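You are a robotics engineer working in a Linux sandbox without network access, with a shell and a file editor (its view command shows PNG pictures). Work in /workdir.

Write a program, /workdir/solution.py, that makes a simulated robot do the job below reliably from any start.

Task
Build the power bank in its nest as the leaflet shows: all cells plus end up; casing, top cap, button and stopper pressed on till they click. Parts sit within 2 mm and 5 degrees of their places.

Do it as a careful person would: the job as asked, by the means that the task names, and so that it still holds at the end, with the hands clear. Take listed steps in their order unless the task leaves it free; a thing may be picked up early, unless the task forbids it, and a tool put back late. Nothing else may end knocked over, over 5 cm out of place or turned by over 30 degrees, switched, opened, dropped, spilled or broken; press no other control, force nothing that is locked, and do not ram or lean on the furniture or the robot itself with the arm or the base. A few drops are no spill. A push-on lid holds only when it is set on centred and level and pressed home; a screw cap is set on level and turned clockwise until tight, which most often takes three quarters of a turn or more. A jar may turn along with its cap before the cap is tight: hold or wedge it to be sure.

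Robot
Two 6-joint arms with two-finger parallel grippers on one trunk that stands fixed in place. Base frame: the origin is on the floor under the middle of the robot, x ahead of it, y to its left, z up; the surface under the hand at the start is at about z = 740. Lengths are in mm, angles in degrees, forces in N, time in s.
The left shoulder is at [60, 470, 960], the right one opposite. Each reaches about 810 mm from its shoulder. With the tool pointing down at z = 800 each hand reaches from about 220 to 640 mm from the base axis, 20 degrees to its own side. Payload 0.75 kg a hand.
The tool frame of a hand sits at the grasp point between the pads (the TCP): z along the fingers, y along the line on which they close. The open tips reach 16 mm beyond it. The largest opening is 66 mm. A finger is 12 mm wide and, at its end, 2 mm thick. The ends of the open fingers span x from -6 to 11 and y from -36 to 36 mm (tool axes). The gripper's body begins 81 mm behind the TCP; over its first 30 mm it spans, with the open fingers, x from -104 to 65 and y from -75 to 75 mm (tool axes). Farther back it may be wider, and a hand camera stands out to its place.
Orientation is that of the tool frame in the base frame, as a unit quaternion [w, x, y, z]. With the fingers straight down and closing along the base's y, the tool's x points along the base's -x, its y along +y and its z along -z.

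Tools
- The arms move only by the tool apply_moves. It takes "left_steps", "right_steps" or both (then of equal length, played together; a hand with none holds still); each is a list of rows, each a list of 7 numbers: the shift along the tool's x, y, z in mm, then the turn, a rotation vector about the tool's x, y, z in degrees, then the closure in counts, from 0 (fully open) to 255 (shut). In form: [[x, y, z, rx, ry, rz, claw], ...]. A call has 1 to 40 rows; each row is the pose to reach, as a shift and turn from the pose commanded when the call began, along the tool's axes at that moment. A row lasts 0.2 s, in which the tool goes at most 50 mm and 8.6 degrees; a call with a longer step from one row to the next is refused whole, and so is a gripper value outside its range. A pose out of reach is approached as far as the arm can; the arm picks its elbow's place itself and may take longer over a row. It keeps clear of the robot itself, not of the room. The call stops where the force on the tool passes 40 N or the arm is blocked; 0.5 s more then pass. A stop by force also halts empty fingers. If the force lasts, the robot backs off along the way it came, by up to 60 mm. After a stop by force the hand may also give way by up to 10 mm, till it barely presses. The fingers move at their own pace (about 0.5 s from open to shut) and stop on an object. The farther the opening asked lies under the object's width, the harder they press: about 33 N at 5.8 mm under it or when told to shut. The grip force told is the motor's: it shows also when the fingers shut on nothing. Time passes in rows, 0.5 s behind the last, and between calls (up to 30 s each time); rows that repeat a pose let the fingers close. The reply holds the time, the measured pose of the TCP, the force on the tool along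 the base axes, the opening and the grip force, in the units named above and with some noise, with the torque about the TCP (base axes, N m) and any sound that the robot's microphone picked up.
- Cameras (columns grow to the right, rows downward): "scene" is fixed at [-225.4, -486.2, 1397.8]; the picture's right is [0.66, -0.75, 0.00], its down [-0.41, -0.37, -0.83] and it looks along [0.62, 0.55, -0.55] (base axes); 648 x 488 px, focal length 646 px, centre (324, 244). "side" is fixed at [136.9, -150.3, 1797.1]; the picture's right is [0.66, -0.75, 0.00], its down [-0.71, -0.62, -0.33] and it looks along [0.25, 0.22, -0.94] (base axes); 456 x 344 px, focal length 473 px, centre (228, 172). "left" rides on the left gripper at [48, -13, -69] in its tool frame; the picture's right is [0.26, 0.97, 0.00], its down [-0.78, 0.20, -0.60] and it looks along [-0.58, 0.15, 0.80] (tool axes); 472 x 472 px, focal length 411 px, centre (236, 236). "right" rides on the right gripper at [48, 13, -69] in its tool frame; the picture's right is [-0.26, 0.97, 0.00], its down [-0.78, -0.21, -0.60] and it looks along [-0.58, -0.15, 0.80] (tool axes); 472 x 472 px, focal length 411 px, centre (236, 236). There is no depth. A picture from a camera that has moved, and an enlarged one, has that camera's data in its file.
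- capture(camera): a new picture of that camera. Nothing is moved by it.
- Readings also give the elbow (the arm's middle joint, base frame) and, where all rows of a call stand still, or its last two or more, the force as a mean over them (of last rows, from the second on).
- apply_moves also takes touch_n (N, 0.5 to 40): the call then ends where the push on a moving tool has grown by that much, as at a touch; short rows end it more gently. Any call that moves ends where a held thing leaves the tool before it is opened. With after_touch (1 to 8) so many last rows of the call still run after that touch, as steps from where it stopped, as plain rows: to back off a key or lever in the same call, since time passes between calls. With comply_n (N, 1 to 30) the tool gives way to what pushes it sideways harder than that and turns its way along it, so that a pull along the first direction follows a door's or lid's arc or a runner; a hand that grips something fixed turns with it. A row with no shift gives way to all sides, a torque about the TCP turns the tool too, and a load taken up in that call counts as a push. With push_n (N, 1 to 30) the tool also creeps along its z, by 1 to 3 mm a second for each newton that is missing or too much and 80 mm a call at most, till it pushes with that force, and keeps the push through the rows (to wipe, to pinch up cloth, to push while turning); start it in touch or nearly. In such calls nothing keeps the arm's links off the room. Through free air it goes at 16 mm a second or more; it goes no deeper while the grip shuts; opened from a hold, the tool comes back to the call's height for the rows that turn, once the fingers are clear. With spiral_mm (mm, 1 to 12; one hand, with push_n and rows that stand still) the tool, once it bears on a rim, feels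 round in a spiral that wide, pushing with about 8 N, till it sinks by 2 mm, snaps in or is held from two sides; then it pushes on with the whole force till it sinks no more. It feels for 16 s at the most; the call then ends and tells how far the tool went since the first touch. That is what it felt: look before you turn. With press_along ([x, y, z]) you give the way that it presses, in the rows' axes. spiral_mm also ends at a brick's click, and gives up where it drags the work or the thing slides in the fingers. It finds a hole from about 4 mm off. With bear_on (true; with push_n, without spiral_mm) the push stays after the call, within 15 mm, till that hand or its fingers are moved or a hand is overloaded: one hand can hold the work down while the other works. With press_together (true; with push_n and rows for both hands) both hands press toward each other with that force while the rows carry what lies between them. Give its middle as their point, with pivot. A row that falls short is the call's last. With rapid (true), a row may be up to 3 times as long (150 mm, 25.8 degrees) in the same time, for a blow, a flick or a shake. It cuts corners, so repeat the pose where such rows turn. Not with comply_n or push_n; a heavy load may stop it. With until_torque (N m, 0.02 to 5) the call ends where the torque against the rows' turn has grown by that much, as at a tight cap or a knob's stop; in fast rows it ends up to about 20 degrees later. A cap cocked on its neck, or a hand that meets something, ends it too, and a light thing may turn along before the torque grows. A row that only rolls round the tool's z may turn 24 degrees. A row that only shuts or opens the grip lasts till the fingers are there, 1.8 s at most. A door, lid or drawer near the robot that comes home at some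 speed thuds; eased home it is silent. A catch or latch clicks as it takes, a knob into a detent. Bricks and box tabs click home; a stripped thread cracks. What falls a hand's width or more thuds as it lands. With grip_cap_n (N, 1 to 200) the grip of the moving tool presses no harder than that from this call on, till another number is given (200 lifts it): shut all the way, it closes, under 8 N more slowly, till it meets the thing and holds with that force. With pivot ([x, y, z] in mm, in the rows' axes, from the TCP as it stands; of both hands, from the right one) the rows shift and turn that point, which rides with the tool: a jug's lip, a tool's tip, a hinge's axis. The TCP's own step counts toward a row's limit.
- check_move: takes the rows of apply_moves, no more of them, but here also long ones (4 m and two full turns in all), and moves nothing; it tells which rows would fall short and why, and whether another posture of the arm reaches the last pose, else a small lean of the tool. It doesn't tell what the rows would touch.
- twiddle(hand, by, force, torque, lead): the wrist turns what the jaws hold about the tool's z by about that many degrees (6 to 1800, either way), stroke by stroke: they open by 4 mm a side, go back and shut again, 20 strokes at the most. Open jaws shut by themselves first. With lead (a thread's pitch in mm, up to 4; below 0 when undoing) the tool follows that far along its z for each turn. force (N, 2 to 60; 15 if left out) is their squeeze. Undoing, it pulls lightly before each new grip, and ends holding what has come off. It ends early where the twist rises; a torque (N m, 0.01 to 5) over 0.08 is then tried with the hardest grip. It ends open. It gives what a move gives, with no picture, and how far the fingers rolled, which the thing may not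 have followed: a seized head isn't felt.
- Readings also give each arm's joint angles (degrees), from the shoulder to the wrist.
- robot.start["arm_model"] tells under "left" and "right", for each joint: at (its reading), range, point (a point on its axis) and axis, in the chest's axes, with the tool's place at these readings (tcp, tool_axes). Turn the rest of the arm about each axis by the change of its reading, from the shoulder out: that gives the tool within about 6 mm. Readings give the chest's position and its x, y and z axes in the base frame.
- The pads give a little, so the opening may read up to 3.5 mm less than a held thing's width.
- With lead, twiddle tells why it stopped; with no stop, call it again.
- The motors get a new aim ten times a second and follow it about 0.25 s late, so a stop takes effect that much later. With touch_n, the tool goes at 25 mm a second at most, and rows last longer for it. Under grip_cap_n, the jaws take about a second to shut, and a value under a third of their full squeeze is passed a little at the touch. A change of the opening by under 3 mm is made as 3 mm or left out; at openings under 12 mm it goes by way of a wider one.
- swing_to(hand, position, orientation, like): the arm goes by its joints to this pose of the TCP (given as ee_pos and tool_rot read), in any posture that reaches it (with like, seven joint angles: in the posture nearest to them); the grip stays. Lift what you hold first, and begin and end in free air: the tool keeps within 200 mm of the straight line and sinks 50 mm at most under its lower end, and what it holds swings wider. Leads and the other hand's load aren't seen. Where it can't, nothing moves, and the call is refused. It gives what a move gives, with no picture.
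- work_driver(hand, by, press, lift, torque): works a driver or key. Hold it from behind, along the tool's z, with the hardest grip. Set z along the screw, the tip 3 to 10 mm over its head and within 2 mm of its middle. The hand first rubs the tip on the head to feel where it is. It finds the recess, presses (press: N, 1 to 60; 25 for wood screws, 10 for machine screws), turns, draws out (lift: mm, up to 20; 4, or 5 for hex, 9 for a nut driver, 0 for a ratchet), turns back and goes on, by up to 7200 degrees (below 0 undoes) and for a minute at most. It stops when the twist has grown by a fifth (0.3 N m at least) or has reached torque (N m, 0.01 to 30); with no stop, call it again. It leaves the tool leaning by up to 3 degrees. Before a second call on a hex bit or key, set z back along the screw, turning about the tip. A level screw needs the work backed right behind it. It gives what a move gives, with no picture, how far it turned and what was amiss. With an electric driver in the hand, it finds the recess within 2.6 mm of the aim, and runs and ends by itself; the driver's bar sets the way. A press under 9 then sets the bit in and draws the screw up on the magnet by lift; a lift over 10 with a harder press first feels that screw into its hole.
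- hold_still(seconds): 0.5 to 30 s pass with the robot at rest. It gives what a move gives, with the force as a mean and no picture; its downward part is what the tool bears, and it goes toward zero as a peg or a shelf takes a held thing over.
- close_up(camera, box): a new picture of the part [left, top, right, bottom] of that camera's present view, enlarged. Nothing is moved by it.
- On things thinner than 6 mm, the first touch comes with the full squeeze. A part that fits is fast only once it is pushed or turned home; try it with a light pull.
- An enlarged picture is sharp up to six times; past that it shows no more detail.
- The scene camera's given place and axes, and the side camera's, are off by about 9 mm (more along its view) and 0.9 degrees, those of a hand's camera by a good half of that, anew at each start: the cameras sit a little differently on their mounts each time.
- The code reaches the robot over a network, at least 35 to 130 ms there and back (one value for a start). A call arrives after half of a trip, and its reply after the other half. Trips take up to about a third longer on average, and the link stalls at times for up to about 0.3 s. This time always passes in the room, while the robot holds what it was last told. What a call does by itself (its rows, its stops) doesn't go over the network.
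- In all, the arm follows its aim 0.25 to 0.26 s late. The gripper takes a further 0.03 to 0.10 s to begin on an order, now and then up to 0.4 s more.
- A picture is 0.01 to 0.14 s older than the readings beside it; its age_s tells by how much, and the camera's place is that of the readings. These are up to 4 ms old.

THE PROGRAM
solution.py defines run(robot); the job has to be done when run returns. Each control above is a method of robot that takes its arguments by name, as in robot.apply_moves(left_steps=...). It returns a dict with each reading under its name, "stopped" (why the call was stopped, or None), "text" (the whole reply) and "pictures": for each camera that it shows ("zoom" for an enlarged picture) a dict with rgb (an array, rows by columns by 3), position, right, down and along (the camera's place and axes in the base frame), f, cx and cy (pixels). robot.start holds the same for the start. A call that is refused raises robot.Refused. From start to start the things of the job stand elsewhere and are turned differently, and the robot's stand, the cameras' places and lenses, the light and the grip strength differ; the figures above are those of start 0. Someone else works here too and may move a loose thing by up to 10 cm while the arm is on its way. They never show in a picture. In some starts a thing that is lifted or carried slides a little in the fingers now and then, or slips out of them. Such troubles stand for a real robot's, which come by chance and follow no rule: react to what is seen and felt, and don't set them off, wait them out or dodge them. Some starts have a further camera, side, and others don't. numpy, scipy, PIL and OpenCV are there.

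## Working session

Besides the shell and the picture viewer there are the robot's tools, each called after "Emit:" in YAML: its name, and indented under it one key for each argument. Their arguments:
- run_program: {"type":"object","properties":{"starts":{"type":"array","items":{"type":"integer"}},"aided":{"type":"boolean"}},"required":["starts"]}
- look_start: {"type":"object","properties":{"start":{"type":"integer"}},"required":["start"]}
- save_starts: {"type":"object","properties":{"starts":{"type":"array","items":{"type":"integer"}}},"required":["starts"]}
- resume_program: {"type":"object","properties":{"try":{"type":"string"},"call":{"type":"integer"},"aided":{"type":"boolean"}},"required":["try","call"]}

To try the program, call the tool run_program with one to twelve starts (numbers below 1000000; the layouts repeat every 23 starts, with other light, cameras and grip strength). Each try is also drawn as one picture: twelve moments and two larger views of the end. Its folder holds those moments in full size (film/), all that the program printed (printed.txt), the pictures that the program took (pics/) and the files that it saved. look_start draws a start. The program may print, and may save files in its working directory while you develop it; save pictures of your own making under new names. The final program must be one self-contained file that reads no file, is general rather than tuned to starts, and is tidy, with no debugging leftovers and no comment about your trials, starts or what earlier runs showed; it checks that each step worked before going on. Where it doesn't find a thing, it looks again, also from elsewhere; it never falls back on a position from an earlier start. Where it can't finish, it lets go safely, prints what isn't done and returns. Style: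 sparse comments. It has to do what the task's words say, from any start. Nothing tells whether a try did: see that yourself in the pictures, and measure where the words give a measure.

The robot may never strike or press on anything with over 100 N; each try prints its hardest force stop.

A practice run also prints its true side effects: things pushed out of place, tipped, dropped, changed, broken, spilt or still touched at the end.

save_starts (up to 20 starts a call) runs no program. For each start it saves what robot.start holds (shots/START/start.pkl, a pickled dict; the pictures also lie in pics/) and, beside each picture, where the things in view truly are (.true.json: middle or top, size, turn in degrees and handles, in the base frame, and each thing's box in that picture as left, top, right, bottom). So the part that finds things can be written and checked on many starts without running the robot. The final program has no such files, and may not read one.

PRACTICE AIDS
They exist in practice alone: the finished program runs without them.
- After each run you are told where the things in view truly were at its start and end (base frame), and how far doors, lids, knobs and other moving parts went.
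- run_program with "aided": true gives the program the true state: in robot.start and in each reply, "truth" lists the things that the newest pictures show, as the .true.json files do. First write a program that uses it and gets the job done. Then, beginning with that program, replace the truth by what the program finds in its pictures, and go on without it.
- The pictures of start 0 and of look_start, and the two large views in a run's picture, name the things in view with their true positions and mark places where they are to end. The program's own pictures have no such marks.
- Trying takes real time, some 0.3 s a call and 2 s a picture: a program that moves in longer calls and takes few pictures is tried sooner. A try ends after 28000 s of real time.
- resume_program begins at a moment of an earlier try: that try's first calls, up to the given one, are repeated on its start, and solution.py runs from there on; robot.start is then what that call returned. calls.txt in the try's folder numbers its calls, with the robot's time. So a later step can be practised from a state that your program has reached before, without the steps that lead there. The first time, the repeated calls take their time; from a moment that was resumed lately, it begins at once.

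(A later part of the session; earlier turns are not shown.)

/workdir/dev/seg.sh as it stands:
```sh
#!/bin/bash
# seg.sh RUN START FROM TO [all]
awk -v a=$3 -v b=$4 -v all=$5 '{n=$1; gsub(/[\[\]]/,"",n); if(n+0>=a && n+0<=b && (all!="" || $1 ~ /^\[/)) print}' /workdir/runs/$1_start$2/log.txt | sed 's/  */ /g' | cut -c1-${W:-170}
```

```bash
cd /workdir; cat src/c_parts.py src/i_plan.py
```

```text
# ---------------------------------------------------------------- the parts
# Each part's origin is the middle of its underside, with x along its length.

CORNERS = list(itertools.product((-1, 1), repeat=2))
PITCH = 20.45


def nest_shape():
    faces = block(155.5, 63.5, -10, -4, 'base', radius=5) + block(117.4, 38.8, -4, 0, 'white')
    for sx, sy in CORNERS:
        faces += loft([circle(7.1, z, sx * 71, sy * 25, 16) for z in (-4, -3.3)], 'silver')
        faces += block(17.1, 3, 0, 8.7, 'white', sx * 50.15, sy * 17.9) + block(3, 15.4, 0, 8.7, 'white', sx * 57.2, sy * 8.7)
    for sx, paint in ((1, 'green'), (-1, 'yellow')):
        faces += patch(outline(44.3, 8.3, -3.9, 0, sx * 30, -25.9), paint)
    return faces


def bottom_shape():
    return loft([outline(*loop) for loop in (
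        (109, 27.6, 0, 3), (110, 28.6, 0.5, 3.5), (110, 28.6, 4, 3.5), (106.8, 25, 4, 1.5), (106.8, 25, 11, 1.5),
        (104.4, 22.6, 11, 0.1), (104.4, 22.6, 4, 0.1))], 'black')


def green_shape():
    faces = block(103.45, 21.66, 0, 1.6, 'pcb')
    for k in range(-2, 3):
        faces += loft([circle(12.9, z, k * PITCH) for z in (1.6, 2.4)], 'silver')
    return faces


def bored(length, width, height, bore, paint):
    faces = loft([outline(length, width, z) for z in (0, height)], paint, ends=False)
    for k in range(-2, 3):
        x = k * PITCH
        x0, x1 = -length / 2 if k == -2 else x - PITCH / 2, length / 2 if k == 2 else x + PITCH / 2
        faces += loft([square_round(x0, x1, width, height, x), circle(bore, height, x), circle(bore, 0, x),
                       square_round(x0, x1, width, 0, x)], paint, ends=False)
    return faces


def cell_shape():
    body = loft([circle(d, z, n=32) for d, z in ((15, 0), (18, 1.5), (18, 62.9), (15, 64.4))], 'purple')
    return (body + patch(circle(14, -0.05)[::-1], 'silver') + patch(circle(14.95, 64.45), 'white')
            + loft([circle(7.9, z) for z in (64.4, 65)], 'silver'))


def orange_shape():
    faces = bored(103.2, 21.7, 8.85, 19.6, 'orange')
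    faces += loft([outline(*loop) for loop in ((103.2, 21.7, 8.85), (103.2, 21.7, 10.25), (96.9, 11.6, 10.25),
                                               (96.9, 11.6, 8.85), (103.2, 21.7, 8.85))], 'orange', ends=False)
    for sx, sy in CORNERS:
        faces += block(7.5, 1.1, 10.25, 15, 'orange', sx * 47.85, sy * 10.3)
        faces += block(1.1, 7.2, 10.25, 15, 'orange', sx * 51.05, sy * 7.25)
    return faces


def board_shape():
    return (block(99.6, 18.3, 0, 1.3, 'blue') + block(13.8, 6.35, 1.3, 10.7, 'silver', -28)
            + patch(outline(12, 4.55, 10.75, 0, -28), 'hole') + block(9, 3.8, 1.3, 10.6, 'silver', -2, radius=1.85)
            + block(10, 10, 1.3, 6.2, 'ink', 13, radius=2) + block(6, 6, 1.3, 5, 'silver', 32)
            + loft([circle(3.5, z, 32, n=12) for z in (5, 11)], 'hole'))


def casing_shape():
    loops = [outline(110, 28.4, z, 2, steps=2) for z in (0, 82)] + [outline(107.85, 26.25, z, 0.9, steps=2) for z in (82, 0)]
    return loft(loops + loops[:1], 'grey', ends=False)


def top_shape():
    faces = loft([outline(*loop) for loop in ((106.9, 24.9, 0, 1.5), (106.9, 24.9, 5.2, 1.5), (110.5, 29, 5.2, 3.5),
                                              (110.5, 29, 9.5, 3.5), (109.5, 28, 10, 3))], 'black')
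    for x, length, width, radius in ((-28, 14.7, 7.4, 1), (32, 8.75, 8.75, 1), (-2, 10.8, 5.1, 2.5)):
        faces += loft([outline(length, width, 10.05, radius, x),
                       outline(length - 2.8, width - 2.8, 10.05, max(radius - 1.4, 0.05), x)], 'silver', ends=False)
    for x in (9, 13, 17, 21):
        faces += patch(circle(2, 10.05, x, n=8), 'silver')
    return faces


def button_shape():
    return loft([circle(d, z) for d, z in ((3.2, 0), (5.75, 1.3), (5.75, 4.85), (11.8, 4.85), (12.8, 5.35), (12.8, 11.5),
                                           (11.8, 12))], 'green')


def stopper_shape():
    return (loft([outline(9.2, 1.7, 0), outline(11.8, 4.3, 1.3), outline(11.8, 4.3, 5.2)], 'yellow')
            + loft([outline(*loop) for loop in ((16.1, 9.1, 5.2, 2.5), (17.1, 10.1, 5.7, 3), (17.1, 10.1, 11.5, 3),
                                                (16.1, 9.1, 12, 2.5))], 'yellow'))


def cell_mat_shape():
    faces = block(205, 290, 0, 6, 'white', radius=6)
    for k in range(-2, 3):
        faces += loft([outline(size, size, z, 0, 40 * k, 122) for size, z in ((26, 6), (26, 20), (21, 20), (21, 6))], 'white')
    return faces + block(20, 13, 6, 11, 'white', -35, -114) + block(13, 13, 6, 11, 'white', 35, -114)


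def leaflet_shape():
    return loft([outline(440, 193, 0, 0, 0, 86.5), outline(440, 10, 265, 0, 0, 130)], 'white')


# Cuts through a finger in the tool frame: z, the span in x, and its inner and outer face from the pad.
FINGER_SECTIONS = np.array([(-57, -17, 24, 6, 25), (-50, -25, 32, 5.6, 25), (-40, -24, 32, 4.8, 24.5),
                            (-33, -19.5, 24, 4.2, 23), (-27, -16.4, 18, 3.7, 21), (16, -1.5, 8.6, 0, 1.2)])


def finger_shape(side):
    return loft([outline(x1 - x0, outer - inner, z, 0, (x0 + x1) / 2, side * (outer + inner) / 2)
                 for z, x0, x1, inner, outer in FINGER_SECTIONS], 'finger')


SHAPES = {name: Mesh(faces) for name, faces in {
    'nest': nest_shape(), 'bottom cap': bottom_shape(), 'green plate': green_shape(),
    'black holder': bored(103.4, 21.7, 12, 20, 'black'), 'cell': cell_shape(), 'orange holder': orange_shape(),
    'red plate': block(99.6, 18.3, 0, 1.6, 'red') + patch(outline(90, 5.3, 1.7), 'silver'), 'board': board_shape(),
    'casing': casing_shape(), 'top cap': top_shape(), 'stopper': stopper_shape(), 'button': button_shape(),
    'cell mat': cell_mat_shape(), 'narrow mat': block(150, 290, 0, 6, 'white', radius=6), 'leaflet': leaflet_shape(),
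    'box': block(154, 110, 0, 95, 'white', 0, 45), 'riser': block(84, 8, -7, -0.5, 'white'),
}.items()}
FINGERS = {side: Mesh(finger_shape(side)) for side in (-1, 1)}

UPRIGHT, OVER, ON_SIDE = np.eye(3), about(0, 180), about(0, 90)
HALF_TURN = about(2, 180)


class Kind:
    """A kind of part: its colour, the ways it can lie (with how likely each is), and what turns leave it the same."""

    def __init__(self, colour, rests=(), twins=(HALF_TURN,), count=1, is_round=False):
        self.colour, self.rests, self.count, self.is_round = colour, [(UPRIGHT, 1.0), *rests], count, is_round
        self.twins = [UPRIGHT, *twins]


KINDS = {
    'bottom cap': Kind('black'), 'green plate': Kind('green'), 'black holder': Kind('black'),
    'cell': Kind('purple', [(ON_SIDE, 1.0), (about(0, 45), 0.9)], (), 5, True),
    'orange holder': Kind('orange'), 'red plate': Kind('red'), 'board': Kind('blue', twins=()),
    'casing': Kind('grey', [(ON_SIDE, 1.0)], (HALF_TURN, OVER, OVER @ HALF_TURN)), 'top cap': Kind('black', twins=()),
    'stopper': Kind('yellow', [(OVER, 1.0), (ON_SIDE, 0.95), (about(0, 62), 0.95)]),
    'button': Kind('green', [(OVER, 1.0), (ON_SIDE, 0.95), (about(0, 55), 0.95)], (), 1, True),
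}
THIN, SMALL = ('green plate', 'red plate'), ('button', 'stopper')
PLATES = (*THIN, 'board')


# ---------------------------------------------------------------- grasps and room for the hand

REACH = 596.0
TIP = np.array([3.5, 0.0, 16.0])


def box_points(x, y, z, pitch):
    axes = [np.linspace(lo, hi, int(np.ceil((hi - lo) / pitch)) + 1) for lo, hi in (x, y, z)]
    X = np.array(list(itertools.product(*axes)))
    return X[((X == X.min(0)) | (X == X.max(0))).any(1)]


def finger_points(depths, pitch):
    points = []
    for z in depths:
        x0, x1, inner, outer = (np.interp(z, FINGER_SECTIONS[:, 0], column) for column in FINGER_SECTIONS.T[1:])
        points += [box_points((x0, x1), side, (z, z), pitch) for side in ((inner, outer), (-outer - 1e-3, -inner - 1e-3))]
    return np.concatenate(points)


FINGER_ENDS, FINGER_ROOTS = finger_points((16, 11, 5, -2, -10, -19), 7), finger_points((-30, -44, -57), 20)
HAND_BODY = np.concatenate([box_points(*box, 22) for box in (
    ((-22, 35), (-78, 78), (-97, -68)), ((45, 69), (-27, 27), (-89, -67)), ((-112, -55), (-25, 25), (-141, -99)),
    ((-33, 33), (-33, 33), (-210, -120)))])


# Balls (centre and radius, in the tool frame) that hold the hand; the forearm's are added between elbow and wrist.
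HAND_BALLS = np.array([(3, -30, 0, 22), (3, 30, 0, 22), (3, -38, -38, 32), (3, 38, -38, 32), (6, -55, -83, 38), (6, 55, -83, 38),
                       (6, 0, -90, 42), (57, 0, -78, 30), (-83, 0, -120, 44), (0, 0, -150, 50)], float)
BALL_RADII = np.r_[HAND_BALLS[:, 3], np.full(6, 58.0)]


def balls(arm, q):
    T, points, _ = chain(arm.shoulder, q)
    share = np.linspace(0, 1, 6)[:, None]
    return np.concatenate([apply(T, HAND_BALLS[:, :3]), points[..., 2:3, :] * share + points[..., 3:4, :] * (1 - share)], -2)


def between_arms(arm, q, other):
    """The room left between an arm at joint angles q and the other arm as it stands."""
    distance = norm(balls(arm, q)[..., None, :] - balls(other, other.q))
    return (distance - BALL_RADII - BALL_RADII[:, None]).min((-1, -2))


def opened(points, opening):
    return points + np.sign(points[:, 1:2] + 1e-6) * EY * opening / 2


def disc(radius):
    return cv2.getStructuringElement(cv2.MORPH_ELLIPSE, (2 * radius + 1,) * 2)


class Room:
    """Height maps of what the hand has to keep off: a tight one for the fingertips, a wide one for the rest."""

    def __init__(self, heights, for_tips=None):
        self.tight = cv2.dilate(heights if for_tips is None else for_tips, disc(1))
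        self.wide = cv2.dilate(heights, disc(5))

    @staticmethod
    def over(heights, T, points):
        if T.size > 16 * 1500:
            parts = np.array_split(T.reshape(-1, 4, 4), T.size // 16000 + 1)
            return np.concatenate([Room.over(heights, some, points) for some in parts]).reshape(T.shape[:-2])
        X = apply(T.astype(np.float32), points.astype(np.float32))
        return (X[..., 2] - heights[cell_of(X)]).min(-1)

    def for_tips(self, T, opening):
        return self.over(self.tight, T, opened(FINGER_ENDS, opening))

    def for_hand(self, T, opening):
        return self.over(self.wide, T, np.r_[opened(FINGER_ROOTS, opening), HAND_BODY])


def strain(q):
    """A cost for joint angles near the arm's limits; infinite beyond them."""
    reach = np.sqrt(UPPER ** 2 + FOREARM ** 2 + 2 * UPPER * FOREARM * np.cos(np.radians(q[..., 2] - UPPER_LEAN)))
    spare = np.minimum(q - LOWER_LIMIT, UPPER_LIMIT - q)[..., [0, 1, 3, 4, 5]].min(-1)
    cost = (np.maximum(reach - 560, 0) / 36) ** 2 + (np.maximum(20 - spare, 0) / 15) ** 2 + (q[..., 3] / 90) ** 2
    return np.where((reach < REACH) & (spare > 4) & (q[..., 2] < UPPER_LIMIT[2] - 8), cost, np.inf)


class Grasp:
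    """The tool's pose T in the part's frame, the width between the fingers, and how little this grasp is liked."""

    def __init__(self, point, R, bite, width, cost, last=True):
        self.T, self.width, self.cost, self.last = pose(point - R @ (TIP - bite * EZ), R), width, cost, last


# The tool points down and closes along y; a lean about y brings the camera over the part if it is positive.
FACINGS = (DOWN, HALF_TURN @ DOWN)
LEANS = np.arange(-45, 46, 5.0)
# For the long parts: the width, and how far over the underside the fingertips end, in order of liking.
HOLDS = {'bottom cap': (25, (5, 6.5)), 'green plate': (21.7, (-2.2, -3.4, 0.4)), 'black holder': (21.7, (4, 6.5)),
         'orange holder': (21.7, (2.5, 5)), 'red plate': (18.3, (-1.8, 0.4)),
         'top cap': (29, (3.5, 5.2)), 'casing': (28.4, (64,))}


@functools.cache
def grasps_of(kind):
    grasps = []
    if kind in HOLDS:
        width, feet = HOLDS[kind]
        for facing, lean, along, (rank, foot) in itertools.product(FACINGS, LEANS, (0, -12, 12, -26, 26, -38, 38), enumerate(feet)):
            point = np.array([along, 0, foot + 5 * abs(np.sin(np.radians(lean)))])
            cost = 0.5 * ((lean - 15) / 35) ** 2 + (along / 22) ** 2 + 0.6 * rank
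            cost += (kind in THIN and foot > 0) * (4 + (lean / 20) ** 2)
            grasps.append(Grasp(point, facing @ about(1, lean), 0, width, cost))
    if kind == 'board':
        # The board is held by one of its sockets.
        for facing, lean, (along, width, cost) in itertools.product(FACINGS, LEANS, ((-3, 3.8, 0), (-28, 6.35, 0.8))):
            point = np.array([along, 0, 4.2 + 5 * abs(np.sin(np.radians(lean)))])
            grasps.append(Grasp(point, facing @ about(1, lean), 0, width, cost + 0.5 * ((lean - 15) / 35) ** 2))
    if kind == 'casing':
        # A lying casing is pinched by a short wall, with one finger in its mouth.
        for end, side, facing, (slope, bite) in itertools.product(
                (UPRIGHT, OVER), (-1, 1), FACINGS, ((40, 5.0), (44, 4.2), (49, 3.4), (55, 2.6))):
            for way in (-1, 1):
                R = end @ about(0, way * slope) @ about(2, 90) @ facing
                point = (0, 0, 41) + end @ (54.5 * side, 7.0 * way, 41 - bite)
                grasps.append(Grasp(point, R, 0, 1.1, (5 - bite) / 2, last=False))
    if kind == 'cell':
        for lean, (height, cost) in itertools.product(np.arange(-135, 136, 5.0), ((48, 0), (58, 0.4), (38, 0.5), (16, 1))):
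            grasps.append(Grasp(height * EZ, DOWN @ about(1, lean), 3.5, 18, cost + 0.3 * ((lean - 10) / 45) ** 2 * (abs(lean) < 60)))
    if kind in SMALL:
        ways = [(0, 12.8)] if kind == 'button' else [(0, 10.1), (90, 17.1)]
        for (turn, width), lean, bite in itertools.product(ways, np.arange(-180, 180, 7.5), (2.0, 0.3, -1.2)):
            cost = 0.3 * min(((lean - 10) / 45) ** 2, 1.5) + 0.5 * (2 - bite) + turn / 60
            grasps.append(Grasp(8.6 * EZ, about(2, turn) @ DOWN @ about(1, lean), bite, width, cost))
    return grasps


def twins_of(kind, T):
    """The poses in which a part looks as it does at T and stands the same way up."""
    if not KINDS[kind].is_round:
        return [T @ pose(R=twin) for twin in KINDS[kind].twins if twin[2, 2] > 0]
    if abs(T[2, 2]) > 0.95:
        return list(T @ pose(R=about(2, np.arange(0, 360, 15))))
    level = unit(np.cross(EZ, T[:3, 2]))
    return [pose(T[:3, 3], np.c_[np.cross(y, T[:3, 2]), y, T[:3, 2]]) for y in (level, -level)]


# A part that no square grasp reaches is taken askew (roll, yaw); it lines up with the fingers as they close.
SQUARE = [(0, 0)]
ASKEW = list(itertools.product((0, -7, 7, -14, 14), (0, -10, 10, -20, 20, -30, 30, -42, 42)))
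GAPES = (14, 7)


def skewed(T, roll, yaw):
    pinch = apply(T, TIP[None])[..., 0, :]
    turn = rot(yaw * EZ) @ rot((roll * unit(np.cross(T[..., :3, 1], EZ))).reshape(-1, 3)).reshape(T[..., :3, :3].shape)
    R = turn @ T[..., :3, :3]
    return pose(pinch - R @ TIP + abs(roll) / 7 * EZ, R)


def rate_tool(arm, T, widths, room):
    """The cost of gripping that width at each tool pose, and how far the fingers may open there."""
    cost = np.where((T[..., 2, 2] < -0.45) & (np.abs(T[..., 2, 1]) < 0.45), 8 * T[..., 2, 1] ** 2, np.inf)
    opening, live = np.zeros(cost.shape), np.isfinite(cost)
    if live.any():
        cost[live] += strain(arm.joints(T[live]))
    for failed in arm.shunned:
        cost += 2.5 * (norm(T[..., :3, 3] - failed[:3, 3]) < 20) * (np.sum(T[..., :3, :3] * failed[:3, :3], (-1, -2)) > 2.94)
    for width in np.unique(widths):
        live = np.isfinite(cost) & (widths == width)
        if not live.any():
            continue
        at = T[live]
        back = shifted(at, -22 * at[:, :3, 2])
        hand = np.minimum(room.for_hand(at, width + GAPES[0]), room.for_hand(back, width + GAPES[0]))
        extra = np.where((hand > 3) & np.isfinite(strain(arm.joints(back))), np.maximum(14 - hand, 0) / 10, np.inf)
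        gape, free = np.zeros(len(at)), np.isfinite(extra)
        free[free] = room.for_tips(at[free], width + 2) > 0.3
        for wide in GAPES[::-1]:
            free[free] = np.minimum(room.for_tips(at[free], width + wide), room.for_tips(back[free], width + wide)) > 0.3
            gape[free] = wide
        cost[live] += extra + np.select([gape == GAPES[0], gape > 0], [0, 0.8], np.inf)
        opening[live] = width + gape
    return cost, opening


class Station:
    """A place where a part is or could be put, given by its equivalent poses."""

    def __init__(self, poses, toll=0.0, skews=SQUARE):
        self.ways, self.toll = list(itertools.product(poses, skews)), toll


def swing_toll(mesh, P, T, yaw, room):
    """The cost of what a part at P runs into as it turns to line up with the fingers at the tool poses T."""
    pinch, points = apply(T, TIP[None])[:, 0], box_points(*zip(mesh.lo, mesh.hi), 15)
    swung = np.array([pose(pinch - pinch @ R.T, R) @ P for R in about(2, (yaw / 2, yaw))])
    tight, wide = (-room.over(heights, swung, points).min(0) for heights in (room.tight, room.wide))
    return np.where(tight > 24, np.inf, 0.1 * np.maximum(wide, 0))


def rate_stations(arms, kind, grasps, stations, room):
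    """Notes in each station the best of its ways for each choice of arm and grasp, with cost and opening."""
    ways = [way for station in stations for way in station.ways]
    if len(stations) > 1 and len(ways) * len(grasps) > 60000:
        for some in (stations[::2], stations[1::2]):
            rate_stations(arms, kind, grasps, some, room)
        return
    T = np.array([P for P, _ in ways])[:, None] @ np.array([grasp.T for grasp in grasps])
    widths = np.tile([grasp.width for grasp in grasps], (len(ways), 1)).astype(float)
    toll = np.tile([grasp.cost / 2 for grasp in grasps], (len(ways), 1))
    for k, (P, (roll, yaw)) in enumerate(ways):
        if yaw and SHAPES[kind].hi[0] > 45:
            toll[k] += swing_toll(SHAPES[kind], P, T[k], yaw, room)
        if roll and kind in HOLDS:
            toll[k] += [2.0 * (apply(grasp.T, TIP)[2] + abs(roll) / 3 > SHAPES[kind].hi[2] - 2) for grasp in grasps]
        if roll or yaw:
            T[k], widths[k] = skewed(T[k], roll, yaw), widths[k] + abs(yaw) / 2 * (widths[k] > 5)
            toll[k] += (0.5 + (roll / 9) ** 2 + (yaw / 18) ** 2) * (2 if kind in SMALL else 1)
    cost, opening = (np.concatenate(x, 1) for x in zip(*(rate_tool(arm, T, widths, room) for arm in arms)))
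    cost += np.tile(toll, len(arms))
    first = 0
    for station in stations:
        own = cost[first:first + len(station.ways)]
        station.cost, station.way = own.min(0) + station.toll, own.argmin(0)
        station.opening = opening[first + station.way, np.arange(cost.shape[1])]
        first += len(station.ways)


TRANSFER = 2.5


def cheapest_route(start, between, goal, direct=True):
    """The cost and the legs (from, to, choice of arm and grasp) of the best way to the goal."""
    stations = [start, *between, goal]
    cost = np.array([station.cost for station in stations])
    total, routes = np.r_[0, np.full(len(stations) - 1, np.inf)], [[] for _ in stations]
    for turn in range(4):
        holding = total[:-1, None] + cost[:-1]
        if turn:
            holding[0] = np.inf
        arriving = holding.min(0) + cost + TRANSFER
        if not (turn or direct):
            arriving[-1] = np.inf
        before = list(routes)
        for k in np.flatnonzero(arriving.min(1) < total - 1e-6):
            choice = arriving[k].argmin()
            source = holding[:, choice].argmin()
            total[k], routes[k] = arriving[k, choice], before[source] + [(stations[source], stations[k], choice)]
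    return total[-1], routes[-1]


def free_spots(heights, area, radius, near, most, among=True):
    """Points (x, y, z) on level ground, first those that are near and have that radius free all round."""
    level = area & (cv2.dilate(heights, disc(1)) - cv2.erode(heights, disc(1)) < 0.5) & (heights < TABLE + 7)
    free = GRID * cv2.distanceTransform(level.astype(np.uint8), cv2.DIST_L2, 5)
    cells = np.argwhere((among & (free > min(0.45 * radius, 30)))[::3, ::3]) * 3
    X = np.c_[ORIGIN + GRID * cells, heights[tuple(cells.T)]]
    cost, spots = norm(X[:, :2] - near) + 4 * np.maximum(radius - free[tuple(cells.T)], 0), []
    while len(spots) < most and np.isfinite(cost).any():
        spots.append(X[np.argmin(cost)])
        cost[norm(X - spots[-1]) < 42 + 100 * len(spots) / most] = np.inf
    return spots


def stations_at(kind, spots, heights):
    """All ways in which a part can lie clear of other things at those spots."""
    mesh, stations = SHAPES[kind], []
    margins, points = [cv2.dilate(heights, disc(radius)) for radius in (5, 9)], box_points(*zip(mesh.lo, mesh.hi), 15)
    rests = [ON_SIDE, OVER] if kind in SMALL else {'casing': [about(0, -90)], 'cell': [ON_SIDE]}.get(kind, [])
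    for spot, rest in itertools.product(spots, [UPRIGHT, *rests]):
        period = 360 if abs(rest[2, 2]) < 0.5 else 1 if KINDS[kind].is_round else 360 // len(twins_of(kind, ALONE))
        toll = 1.0 * (rest is UPRIGHT and kind in SMALL) + 0.5 * (rest is not UPRIGHT)
        for yaw in range(0, period, 15):
            T = resting(mesh, about(2, yaw) @ rest, *spot)
            clear, roomy = (margin[cell_of(apply(T, points))].max() < spot[2] + 0.5 for margin in margins)
            if clear:
                stations.append(Station(twins_of(kind, T), toll + 0.7 * (not roomy)))
    return stations
```

```bash
cd /workdir; cat dev/hooks.py | head -150; W=170 dev/seg.sh 037 87 380 620 | head -90
```

```text
# ------------------------------------------------ dev hooks
import pickle,time,sys,traceback,os,re,resource
np.set_printoptions(precision=2,suppress=True,linewidth=200)
_LOG=open('log.txt','w',buffering=1); _N=[0]; _TRUTH={}; _PIC=[0]; _T0=time.time(); _JOB=[None]; _SIM=[0]
_KIND={'bottom cap':'bottom cap','green contact plate':'green plate','black cell holder':'black holder','round cell':'cell','orange cell holder':'orange holder','red contact plate':'red plate','control board':'board','outer casing':'casing','top cap':'top cap','power button':'button','dust stopper':'stopper'}
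def say(*a): print('[%d]'%_N[0],*a,file=_LOG)
class Spy:
    def __init__(s,r): s._r=r; s.start=r.start; s.Refused=r.Refused
    def __getattr__(s,name):
        f=getattr(s._r,name)
        def g(**kw):
            if os.path.exists('/workdir/STOP') or os.path.exists('STOP'): raise KeyboardInterrupt('stop file')
            try: r=f(**kw)
            finally: _N[0]+=1
            _SIM[0]=r.get('time',_SIM[0])
            if name in('capture','close_up'):
                _TRUTH['now']=r.get('truth',[])
                if re.search('heard|sound|click|thud|snap|pop',r['text']): say('PICTEXT',r['text'][-200:])
            else:
                h=[k[:-6] for k in kw if k.endswith('_steps')] or [kw.get('hand','left')]; o={k:v for k,v in kw.items() if not k.endswith('_steps') and name!='swing_to'}
                extra=[l for l in r['text'].split('\n') if not re.match(r'(time|left_|right_|chest|stops so far|(left|right) joints allow)',l) and l.strip()]
                for a in h[:1]:
                    print('   %d t%.0f %s n%d'%(_N[0],r['time'],a[0],len(kw.get(a+'_steps',[]))),r[a+'_ee_pos'],'F',r[a+'_contact_force'],'w',r[a+'_grip_width'],r[a+'_gripper_force'],o or '',*(['EXTRA',' | '.join(extra)] if extra else []),file=_LOG)
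            return r
        return g
def truth_of(kind,X):
    c=[t for t in _TRUTH.get('now',[]) if _KIND.get(t['name'],t['name'])==kind]
    t=min(c,key=lambda t:norm(np.subtract(t['centre'],X)),default=None)
    return t and 'TRUE %s yaw %g tilt %g'%([int(c) for c in t['centre']],t['yaw'],t['tilt']) or ''
def told(T,mesh):
    return '%s yaw %.1f tilt %.1f'%(apply(T,(mesh.lo+mesh.hi)/2).round(1),np.degrees(np.arctan2(T[1,0],T[0,0])),angle(T[:3,2],EZ))
def _wrap(cls,name,before=None,after=None):
    f=getattr(cls,name)
    def g(self,*a,**k):
        if before: before(self,*a,**k)
        r=f(self,*a,**k)
        if after: after(self,r,*a,**k)
        return r
    setattr(cls,name,g)
def _fit(tag,t,f): say(tag,t.kind,'s%.2f n%d'%(f.score,f.points),'moved',gap(f.T,t.T).round(1),told(f.T,t.mesh),truth_of(t.kind,t.middle()))
_wrap(Table,'locate',after=lambda s,f,t,*a,**k:_fit('locate',t,f))
def _stack(s,found,shots,guides):
    ax=s.things[0].T[:3,:3]; g=np.mean([s.links[s.things.index(t)]@s.mean for t in guides],0)
    say('stack',len(shots),'s%.2f n%d'%(found.mean() if len(found) else 0,len(found)),'guide',(g[:3]@ax).round(1),g[3:].round(1),*['%s %s'%(sh.arm.name[0],np.r_[s.mean[s.number(sh.arm)][:3]@ax,s.mean[s.number(sh.arm)][3:]].round(1)) for sh in shots])
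_wrap(Stack,'look',after=_stack)
_wrap(Fitting,'look',after=lambda s,r,*a,**k:s.arm.load and say('LOOK',s.thing.kind,'h',s.height().round(1),'off',(s.axes.T@(apply(s.arm.tool(),s.points())-apply(s.tool_at(0),s.points())).T)[:2,[0,-1]].round(1).tolist()))
_wrap(Rig,'steer',after=lambda s,r,*a,**k:r>1.5 and say('STEER miss %.1f'%r))
_wrap(Builder,'watch',after=lambda s,r,*a:r or say('NOWATCH'))
_wrap(Builder,'grasp',after=lambda s,r,l:say('GRIPPED',l.arm.width,l.arm.squeeze,'want',l.grasp.width))
_wrap(Fitting,'seen',after=lambda s,off:say('SEEN',s.thing.kind,'z',off[:,2].round(1),'xy',(off@s.axes)[[0,-1],:2].round(1).tolist(),truth_of(s.thing.kind,s.thing.middle())))
_wrap(Fitting,'enter',after=lambda s,r:say('ENTERED',s.thing.kind,s.gate.height,s.height().round(1),'low %.1f'%s.lowest()))
_wrap(Fitting,'lower',after=lambda s,r:say('LOWERED',s.thing.kind,r,s.height().round(1)))
_wrap(Fitting,'press',after=lambda s,r,*a:say('PRESSED',s.thing.kind,s.clicked()))
_wrap(Fitting,'settle',before=lambda s,off:say('SETTLE',s.thing.kind))
_wrap(Fitting,'run',after=lambda s,r:say('BUILT',s.thing.kind,len(s.job.built),'sim %.0f real %.0f cpu %.0f mem %d'%(_SIM[0],time.time()-_T0,time.process_time(),resource.getrusage(0).ru_maxrss/1024)))
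_wrap(Rig,'dip',before=lambda s,*a:say('DIP'))
_wrap(Table,'examine',after=lambda s,r,t:(t.kind in(*SMALL,'casing') or t.kind=='cell' and t.T[2,2]<.95) and say('EXAMINED',t.kind,told(t.T,t.mesh),truth_of(t.kind,t.middle())))
_wrap(Table,'check_poles',after=lambda s,r,t,sh:t.kind=='cell' and say('poles',r,'%.1f'%t.polarity))
_wrap(Table,'take_stock',after=lambda s,r,*a:say('STOCK',len(s.loose),'; '.join('%s %s %.0f'%(t.kind,t.middle().round().astype(int),angle(t.T[:3,2],EZ)) for t in s.loose)))
_wrap(Table,'audit',after=lambda s,r:say('AUDIT',len(s.built),[t.kind for t in r]))
_wrap(Builder,'pick',before=lambda s,l:say('PICK',l.thing.kind,l.arm.name,'cost %.1f'%l.cost,'last' if l.last else 'ASIDE %s'%l.end[:3,3].round(),'at',apply(l.grasp.T,TIP).round(1),'z',l.grasp.T[:3,2].round(2),l.opening,l.release))
_wrap(Builder,'rake',after=lambda s,r,t,*a:r and say('RAKED',t.kind,told(t.T,t.mesh)))
_wrap(Stack,'loosen',before=lambda s:say('LOOSEN'))
_wrap(Builder,'abandon',before=lambda s,a:say('ABANDON'))
_wrap(Builder,'put_down',before=lambda s,l:say('PUT',l.thing.kind))
class _P(pickle.Pickler):
    def persistent_id(s,o):
        if isinstance(o,type) and globals().get(o.__name__) is o: return('c',o.__name__)
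        if isinstance(o,Spy): return('r',)
        if isinstance(o,Mesh): return('m',next(k for k,v in SHAPES.items() if v is o))
        if isinstance(o,Step): return('s',STEPS.index(o))
        if isinstance(o,np.ndarray) and o.ndim==3 and o.size>2e5: return('z',)
def save(job):
    import gzip; os.makedirs('st',exist_ok=True)
    with gzip.open('st/%04d.pkl'%_N[0],'wb',1) as f: _P(f).dump(job)
def restore(robot,path):
    import gzip
    class U(pickle.Unpickler):
        def persistent_load(s,p): return {'c':lambda:globals()[p[1]],'r':lambda:robot,'m':lambda:SHAPES[p[1]],'s':lambda:STEPS[p[1]],'z':lambda:None}[p[0]]()
    job=_JOB[0]=U(gzip.open(path)).load(); _N[0]=int(path[-8:-4])
    if robot: job.rig.take(robot.start)
    for t in job.built: t.T=job.seat(t.step)
    return job
_advance=Builder.advance
import ctypes; _libc=ctypes.CDLL('libc.so.6')
def advance(self):
    save(self); _libc.malloc_trim(0)
    try: _advance(self)
    except Exception as e:
        say('TROUBLE',repr(e),'in',[f.name for f in traceback.extract_tb(e.__traceback__) if f.name not in('g','advance')][-4:])
        if not isinstance(e,Trouble): say('BUG',traceback.format_exc())
        _N.append(0)
        if len(_N)>MAXTROUBLE or not isinstance(e,Trouble) and len(_N)>3: raise KeyboardInterrupt('too many troubles')
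        raise
Builder.advance=advance; MAXTROUBLE=12
def _keep(self,s,arm,X=None):
    os.makedirs('shots',exist_ok=True); job=_JOB[0]
    pickle.dump(dict(rgb=cv2.imencode('.png',s.rgb)[1],f=s.f,centre=s.centre,T=s.T,arm=arm.name,trims=[a.trim for a in self.arms],balance=s.balance,fingers=[[T for m,T in a.fingers()] for a in self.arms],truth=_TRUTH.get('now'),
        things=[(t.kind,t.T) for t in job.loose+job.built+job.furniture],load=[(a.load.kind,a.tool()@a.grasp) for a in self.arms if a.load]),open('shots/%04d.pkl'%_N[0],'wb'))
_wrap(Rig,'shot',after=_keep)
_wrap(Builder,'__init__',after=lambda s,r,robot:_JOB.__setitem__(0,s))
_run=run
def run(robot):
    _guard(LIMIT); robot=Spy(robot)
    try:
        if robot.start['time']>0:
            job=restore(robot,next(p for p in open('/workdir/dev/RESUME').read().split() if '_'+os.getcwd().split('_')[-1]+'/' in p)); job.build(); job.finish(); print(job.doubts,[s.kind for s in job.steps_left()])
        else: _run(robot)
    except KeyboardInterrupt as e: print('aborted',e)
    say('END',len(_JOB[0].built),'sim %.0f real %.0f'%(_SIM[0],time.time()-_T0))
LIMIT=2300
[381] DIP
[383] LOWERED cell True [-0.1]
[383] ENTERED cell 11.2 [-0.1] low 0.0
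[388] stack 2 s0.46 n567 guide [ 0.4 -0.2 0. ] [ 0.1 0. -0.2] r [-0.1 -0.7 -0.6 -0.2 0. 0. ] l [ 0. -0. -0.4 -0.1 -0.1 0. ]
[388] SEEN cell z [0.3] xy [[0.5, 0.9], [0.5, 0.9]] TRUE [490, -46, 789] yaw -152 tilt 0
[388] BUILT cell 7 sim 616 real 889 cpu 81 mem 256
[388] PICK cell right cost 2.6 last at [-1.2 0. 44.7] z [-0.34 0. -0.94] 32.0 32.0
[392] locate cell s0.68 n129 moved [ 1.1 0.5 0.3 0.2 -0. -0. ] [ 643.2 -279.4 772.7] yaw -133.9 tilt 0.4 TRUE [644, -280, 772] yaw 48 tilt 0
[392] poles False 3.2
[399] GRIPPED 16.8 32.8 want 18
[401] locate cell s0.68 n269 moved [-0.1 -0.9 0.1 -0.4 0.2 -0. ] [ 643.4 -278.8 797.4] yaw -132.5 tilt 0.4 TRUE [645, -279, 798] yaw 48 tilt 0
[404] locate cell s0.67 n270 moved [-0.1 -0.6 -0.1 -0.5 0.1 -0. ] [456.1 -68.4 820.1] yaw -105.2 tilt 0.9 TRUE [457, -70, 821] yaw 76 tilt 0
[404] stack 1 s0.50 n172 guide [ 0.2 -0.2 -0. ] [0. 0. 0.] r [-0.4 -0.3 -0. -0.1 -0. -0. ]
[404] LOOK cell h [31.2] off [[4.7, 4.7], [-32.6, -32.6]]
[409] locate cell s0.54 n375 moved [-1.2 1.3 0.6 1.1 1.2 0. ] [487.5 -63.3 807.2] yaw -104.8 tilt 1.3 TRUE [489, -65, 807] yaw 76 tilt 1
[409] stack 2 s0.43 n439 guide [ 0.4 -0.3 -0. ] [ 0.1 0.1 -0. ] r [-0.3 -0.3 -0.2 -0.1 0. 0. ] l [ 0.8 -0.2 0.1 -0.2 -0. 0.1]
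[409] LOOK cell h [18.3] off [[-2.3, -2.3], [-1.8, -1.8]]
[409] poles False 3.2
[411] DIP
[413] DIP
[414] LOWERED cell True [0.2]
[414] ENTERED cell 11.2 [0.2] low 0.0
[419] stack 2 s0.44 n438 guide [ 1. -0.1 0.1] [0. 0.1 0.1] r [ 0.2 -0.5 -0.6 0.1 0.1 0. ] l [ 0.6 -0.4 0.1 -0.2 0. 0.1]
[419] SEEN cell z [0.2] xy [[-0.6, 0.3], [-0.6, 0.3]] TRUE [490, -66, 789] yaw 75 tilt 0
[419] BUILT cell 8 sim 654 real 944 cpu 83 mem 256
[419] PICK orange holder right cost 5.3 last at [12. 0. 6.3] z [-0.26 0. -0.97] 35.7 35.7
[423] locate orange holder s0.69 n352 moved [-0.2 0.5 0.9 0.1 1.1 -0.1] [326.4 60.9 748.6] yaw -39.0 tilt 1.5 TRUE [327, 59, 748] yaw -39 tilt 0
[431] GRIPPED 21.2 33.2 want 21.7
[433] locate orange holder s0.56 n232 moved [ 1. 0.3 -0.3 -0.6 -0.2 -1.3] [328.6 63.1 775.8] yaw -38.5 tilt 1.1 TRUE [329, 61, 775] yaw -38 tilt 1
[434] TROUBLE Trouble('the arm was stopped: stopped in row 7 (right hand): the held thing left the tool; the commanded pose is now the measured one') in ['approach', 'tra
[435] TROUBLE Lost('the orange holder has slipped out') in ['deliver']
[439] AUDIT 8 []
[458] STOCK 7 red plate [ 499 -233 754] 0; board [ 444 -228 758] 0; top cap [ 412 -415 745] 1; stopper [ 354 -124 752] 0; casing [625 296 758] 88; orange holder [427 33 7
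[458] PICK orange holder left cost 3.8 last at [12. 0. 4.6] z [-0.42 0. -0.91] 35.7 35.7
[461] locate orange holder s0.42 n388 moved [ 0.2 -0. 1. -0.9 0.5 0.1] [427.8 33.2 754.2] yaw 111.2 tilt 1.6 TRUE [428, 31, 748] yaw -69 tilt 180
[467] GRIPPED 20.6 33.0 want 21.7
[469] locate orange holder s0.38 n202 moved [ 0.2 -0.5 -0.6 0.4 0.2 -0.2] [429.3 32.8 780.6] yaw 111.0 tilt 1.5 TRUE [430, 31, 775] yaw -69 tilt 179
[472] locate orange holder s0.38 n202 moved [ 0.1 -0. 0.2 -0.2 0.1 0.1] [457.5 -23.2 850.8] yaw 90.2 tilt 0.4 TRUE [458, -25, 845] yaw -90 tilt 179
[472] stack 1 s0.65 n94 guide [0. 0.3 0. ] [-0. 0.2 -0.3] l [-0.4 0.1 -0. 0.1 -0.1 0.1]
[472] LOOK orange holder h [32.2 32.1 31.9 31.8] off [[-0.7, -0.5], [-31.2, -32.2]]
[477] locate orange holder s0.31 n398 moved [-0. -0.1 -1.9 0.2 -0.2 -0.1] [491. -24.8 836.6] yaw 89.3 tilt 0.4 TRUE [492, -26, 832] yaw -91 tilt 179
[477] stack 2 s0.52 n395 guide [0.4 0.4 0.1] [ 0. 0.5 -0.1] l [ 0.2 -0.3 -0.1 0. -0.1 0.1] r [ 0.3 0.4 -0.1 -0.1 -0.2 -0. ]
[477] LOOK orange holder h [18.1 17.9 17.4 17.3] off [[1.0, 0.8], [0.5, 1.6]]
[481] DIP
[487] locate orange holder s0.28 n396 moved [-0.1 0. 0.6 -0.4 0. -0.3] [489.9 -23.9 828.7] yaw 89.6 tilt 0.4 TRUE [491, -24, 823] yaw -90 tilt 179
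[487] stack 2 s0.49 n191 guide [-0.4 0.5 0. ] [-0.1 0.4 -0.1] l [ 0.7 -0.5 -0.1 0.1 -0.2 0.1] r [ 0.3 0.1 -0. -0.1 -0.1 0. ]
[487] LOOK orange holder h [9.2 9.2 9.3 9.4] off [[-0.3, -0.4], [-0.0, 0.1]]
[491] locate orange holder s0.29 n401 moved [ 0. -0.3 -0.2 0.1 -0.3 0. ] [490.7 -23.3 835.7] yaw 89.5 tilt 0.3 TRUE [491, -25, 831] yaw -90 tilt 179
[491] stack 2 s0.49 n375 guide [0.1 0.6 0.1] [ 0. 0.5 -0.1] l [ 0.8 -0.4 -0.4 0. -0.1 0.2] r [ 0.2 0. -0.1 -0.1 -0.1 0. ]
[491] LOOK orange holder h [16.5 16.4 16.3 16.2] off [[0.1, 0.0], [0.5, 0.9]]
[495] DIP
[501] locate orange holder s0.32 n400 moved [ 0.2 0.5 -0.3 -0.3 -0.5 0.1] [491.2 -22.3 827.7] yaw 89.7 tilt 0.5 TRUE [491, -23, 823] yaw -90 tilt 179
[501] stack 2 s0.52 n210 guide [-0.5 -0.4 0.1] [-0. 0.2 0.1] l [ 0.8 -0.3 -0.3 0.1 -0.1 0.2] r [ 0.2 -0.1 -0.1 -0. -0.1 0. ]
[501] LOOK orange holder h [9. 9.1 8.8 8.9] off [[-1.0, -1.1], [1.1, 1.6]]
[505] locate orange holder s0.31 n399 moved [ 0.1 -0.6 -0.8 0. -0.2 0.2] [490.8 -22.7 834.7] yaw 89.6 tilt 0.4 TRUE [491, -24, 830] yaw -90 tilt 179
[505] stack 2 s0.52 n363 guide [-0.2 -0.4 0.1] [0. 0.3 0.1] l [ 0.7 -0.3 -0.3 0.1 -0.1 0.2] r [ 0.2 0. -0.1 -0. -0.1 0. ]
[505] LOOK orange holder h [15.8 15.9 15.5 15.6] off [[-0.5, -0.7], [1.1, 1.9]]
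[516] DIP
[522] locate orange holder s0.32 n398 moved [ 0.1 0.5 -0.3 -0.1 -0. 0.1] [489.9 -23.4 827.8] yaw 90.1 tilt 0.2 TRUE [491, -24, 823] yaw -90 tilt 179
[522] stack 2 s0.51 n215 guide [-0.4 -0.4 0. ] [-0. 0.3 0.3] l [ 1. -0.4 -0.1 0.2 -0.2 0.2] r [ 0.2 -0. -0.1 0. -0.1 0.1]
[522] LOOK orange holder h [8.9 8.9 8.5 8.5] off [[0.3, 0.3], [0.6, 0.8]]
[526] locate orange holder s0.29 n403 moved [-0. -0.1 -0.4 0. -0.2 -0. ] [490.2 -24. 835.2] yaw 89.6 tilt 0.3 TRUE [491, -25, 830] yaw -90 tilt 180
[526] stack 2 s0.53 n380 guide [-0.4 -0.3 0.1] [0. 0.3 0.3] l [ 0.8 -0.3 -0.3 0.3 -0.2 0.2] r [ 0.2 -0.1 -0.1 0. -0.1 0.1]
[526] LOOK orange holder h [16.3 16.1 15.7 15.6] off [[0.9, 0.8], [0.8, 1.3]]
[528] DIP
[534] locate orange holder s0.30 n407 moved [ 0.1 0.3 -0.4 -0.1 -0. 0.2] [489.1 -21.4 828. ] yaw 90.2 tilt 0.6 TRUE [490, -23, 823] yaw -90 tilt 179
[534] stack 2 s0.51 n195 guide [-0.7 -0.6 0.1] [0. 0.3 0.2] l [ 0.6 -0.5 -0.3 0.3 -0.2 0.2] r [ 0.2 -0. -0.1 0. -0.2 0.1]
[534] LOOK orange holder h [9.1 9.2 8.8 9. ] off [[-1.6, -1.6], [-0.1, -0.1]]
[538] locate orange holder s0.30 n402 moved [ 0.1 -0.3 -0.5 0.4 -0.2 0.2] [489.5 -21.4 834.9] yaw 89.9 tilt 0.2 TRUE [491, -23, 830] yaw -90 tilt 180
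[538] stack 2 s0.51 n387 guide [-0.7 -0.4 0.1] [0. 0.4 0.2] l [ 0.5 -0.1 -0.4 0.3 -0.3 0.2] r [ 0.2 -0.1 -0.1 0. -0.2 0.1]
[538] LOOK orange holder h [15.5 15.4 15.6 15.5] off [[-1.4, -1.5], [0.3, 0.8]]
[541] DIP
[547] locate orange holder s0.31 n409 moved [ 0.1 -0.1 -0.3 -0.1 -0.2 0.2] [489.5 -21.5 828.2] yaw 90.1 tilt 0.3 TRUE [490, -23, 823] yaw -90 tilt 179
[547] stack 2 s0.52 n191 guide [-0.6 -0.5 0.1] [0.1 0.4 0.2] l [ 0.5 -0.4 -0.3 0.3 -0.3 0.2] r [ 0.2 -0.1 -0. 0. -0.2 0.1]
[547] LOOK orange holder h [9. 9. 9.1 9.1] off [[-1.4, -1.5], [0.2, 0.3]]
[551] locate orange holder s0.32 n407 moved [ 0.1 -0. -0.3 0. -0.1 0.1] [489.4 -21.8 835.1] yaw 89.7 tilt 0.1 TRUE [491, -23, 830] yaw -90 tilt 180
[551] stack 2 s0.51 n386 guide [-0.5 -0.4 0.1] [0.1 0.5 0.3] l [ 0.5 -0.6 -0.3 0.2 -0.3 0.2] r [ 0.2 -0.1 -0. 0. -0.2 0.1]
[551] LOOK orange holder h [15.9 15.7 15.8 15.6] off [[-1.1, -1.3], [0.1, 0.9]]
[553] DIP
[559] locate orange holder s0.30 n410 moved [ 0. 0.5 -0.6 -0.2 0.2 0.1] [488.8 -22.6 828.1] yaw 90.4 tilt 0.6 TRUE [490, -24, 823] yaw -90 tilt 179
[559] stack 2 s0.53 n208 guide [-0.6 -0.3 0.1] [-0. 0.6 0.2] l [ 0.8 -0.7 -0. 0.3 -0.4 0.2] r [ 0.2 -0. 0. 0. -0.2 0.1]
[559] LOOK orange holder h [9. 9.1 8.7 8.8] off [[-0.3, -0.2], [-0.1, -0.4]]
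[563] locate orange holder s0.31 n405 moved [ 0.2 -0.3 -0.2 0.3 -0.6 0.2] [490.3 -23.5 837.1] yaw 90.3 tilt 0.1 TRUE [491, -25, 832] yaw -90 tilt 179
[563] stack 2 s0.52 n411 guide [-0.5 -0.4 0.1] [0. 0.5 0.2] l [ 0.6 -0.5 -0.2 0.3 -0.4 0.2] r [ 0.2 -0.1 0. 0.1 -0.2 0.1]
[563] LOOK orange holder h [18.1 18. 17.9 17.8] off [[0.5, 0.6], [1.3, 1.0]]
[574] STEER miss 1.9
[574] DIP
[580] locate orange holder s0.29 n408 moved [ 0. 0. -0.1 -0.1 -0.1 0.1] [489.2 -22.5 828.4] yaw 90.1 tilt 0.6 TRUE [490, -24, 823] yaw -90 tilt 179
[580] stack 2 s0.44 n183 guide [-1. -0.7 0.1] [-0. 0.4 0.2] l [ 0.5 -0.6 -0.2 0.3 -0.5 0.2] r [ 0.3 -0.1 0. 0.1 -0.2 0.1]
[580] LOOK orange holder h [9.2 9.2 9.3 9.3] off [[-0.3, -0.3], [0.3, 0.2]]
```

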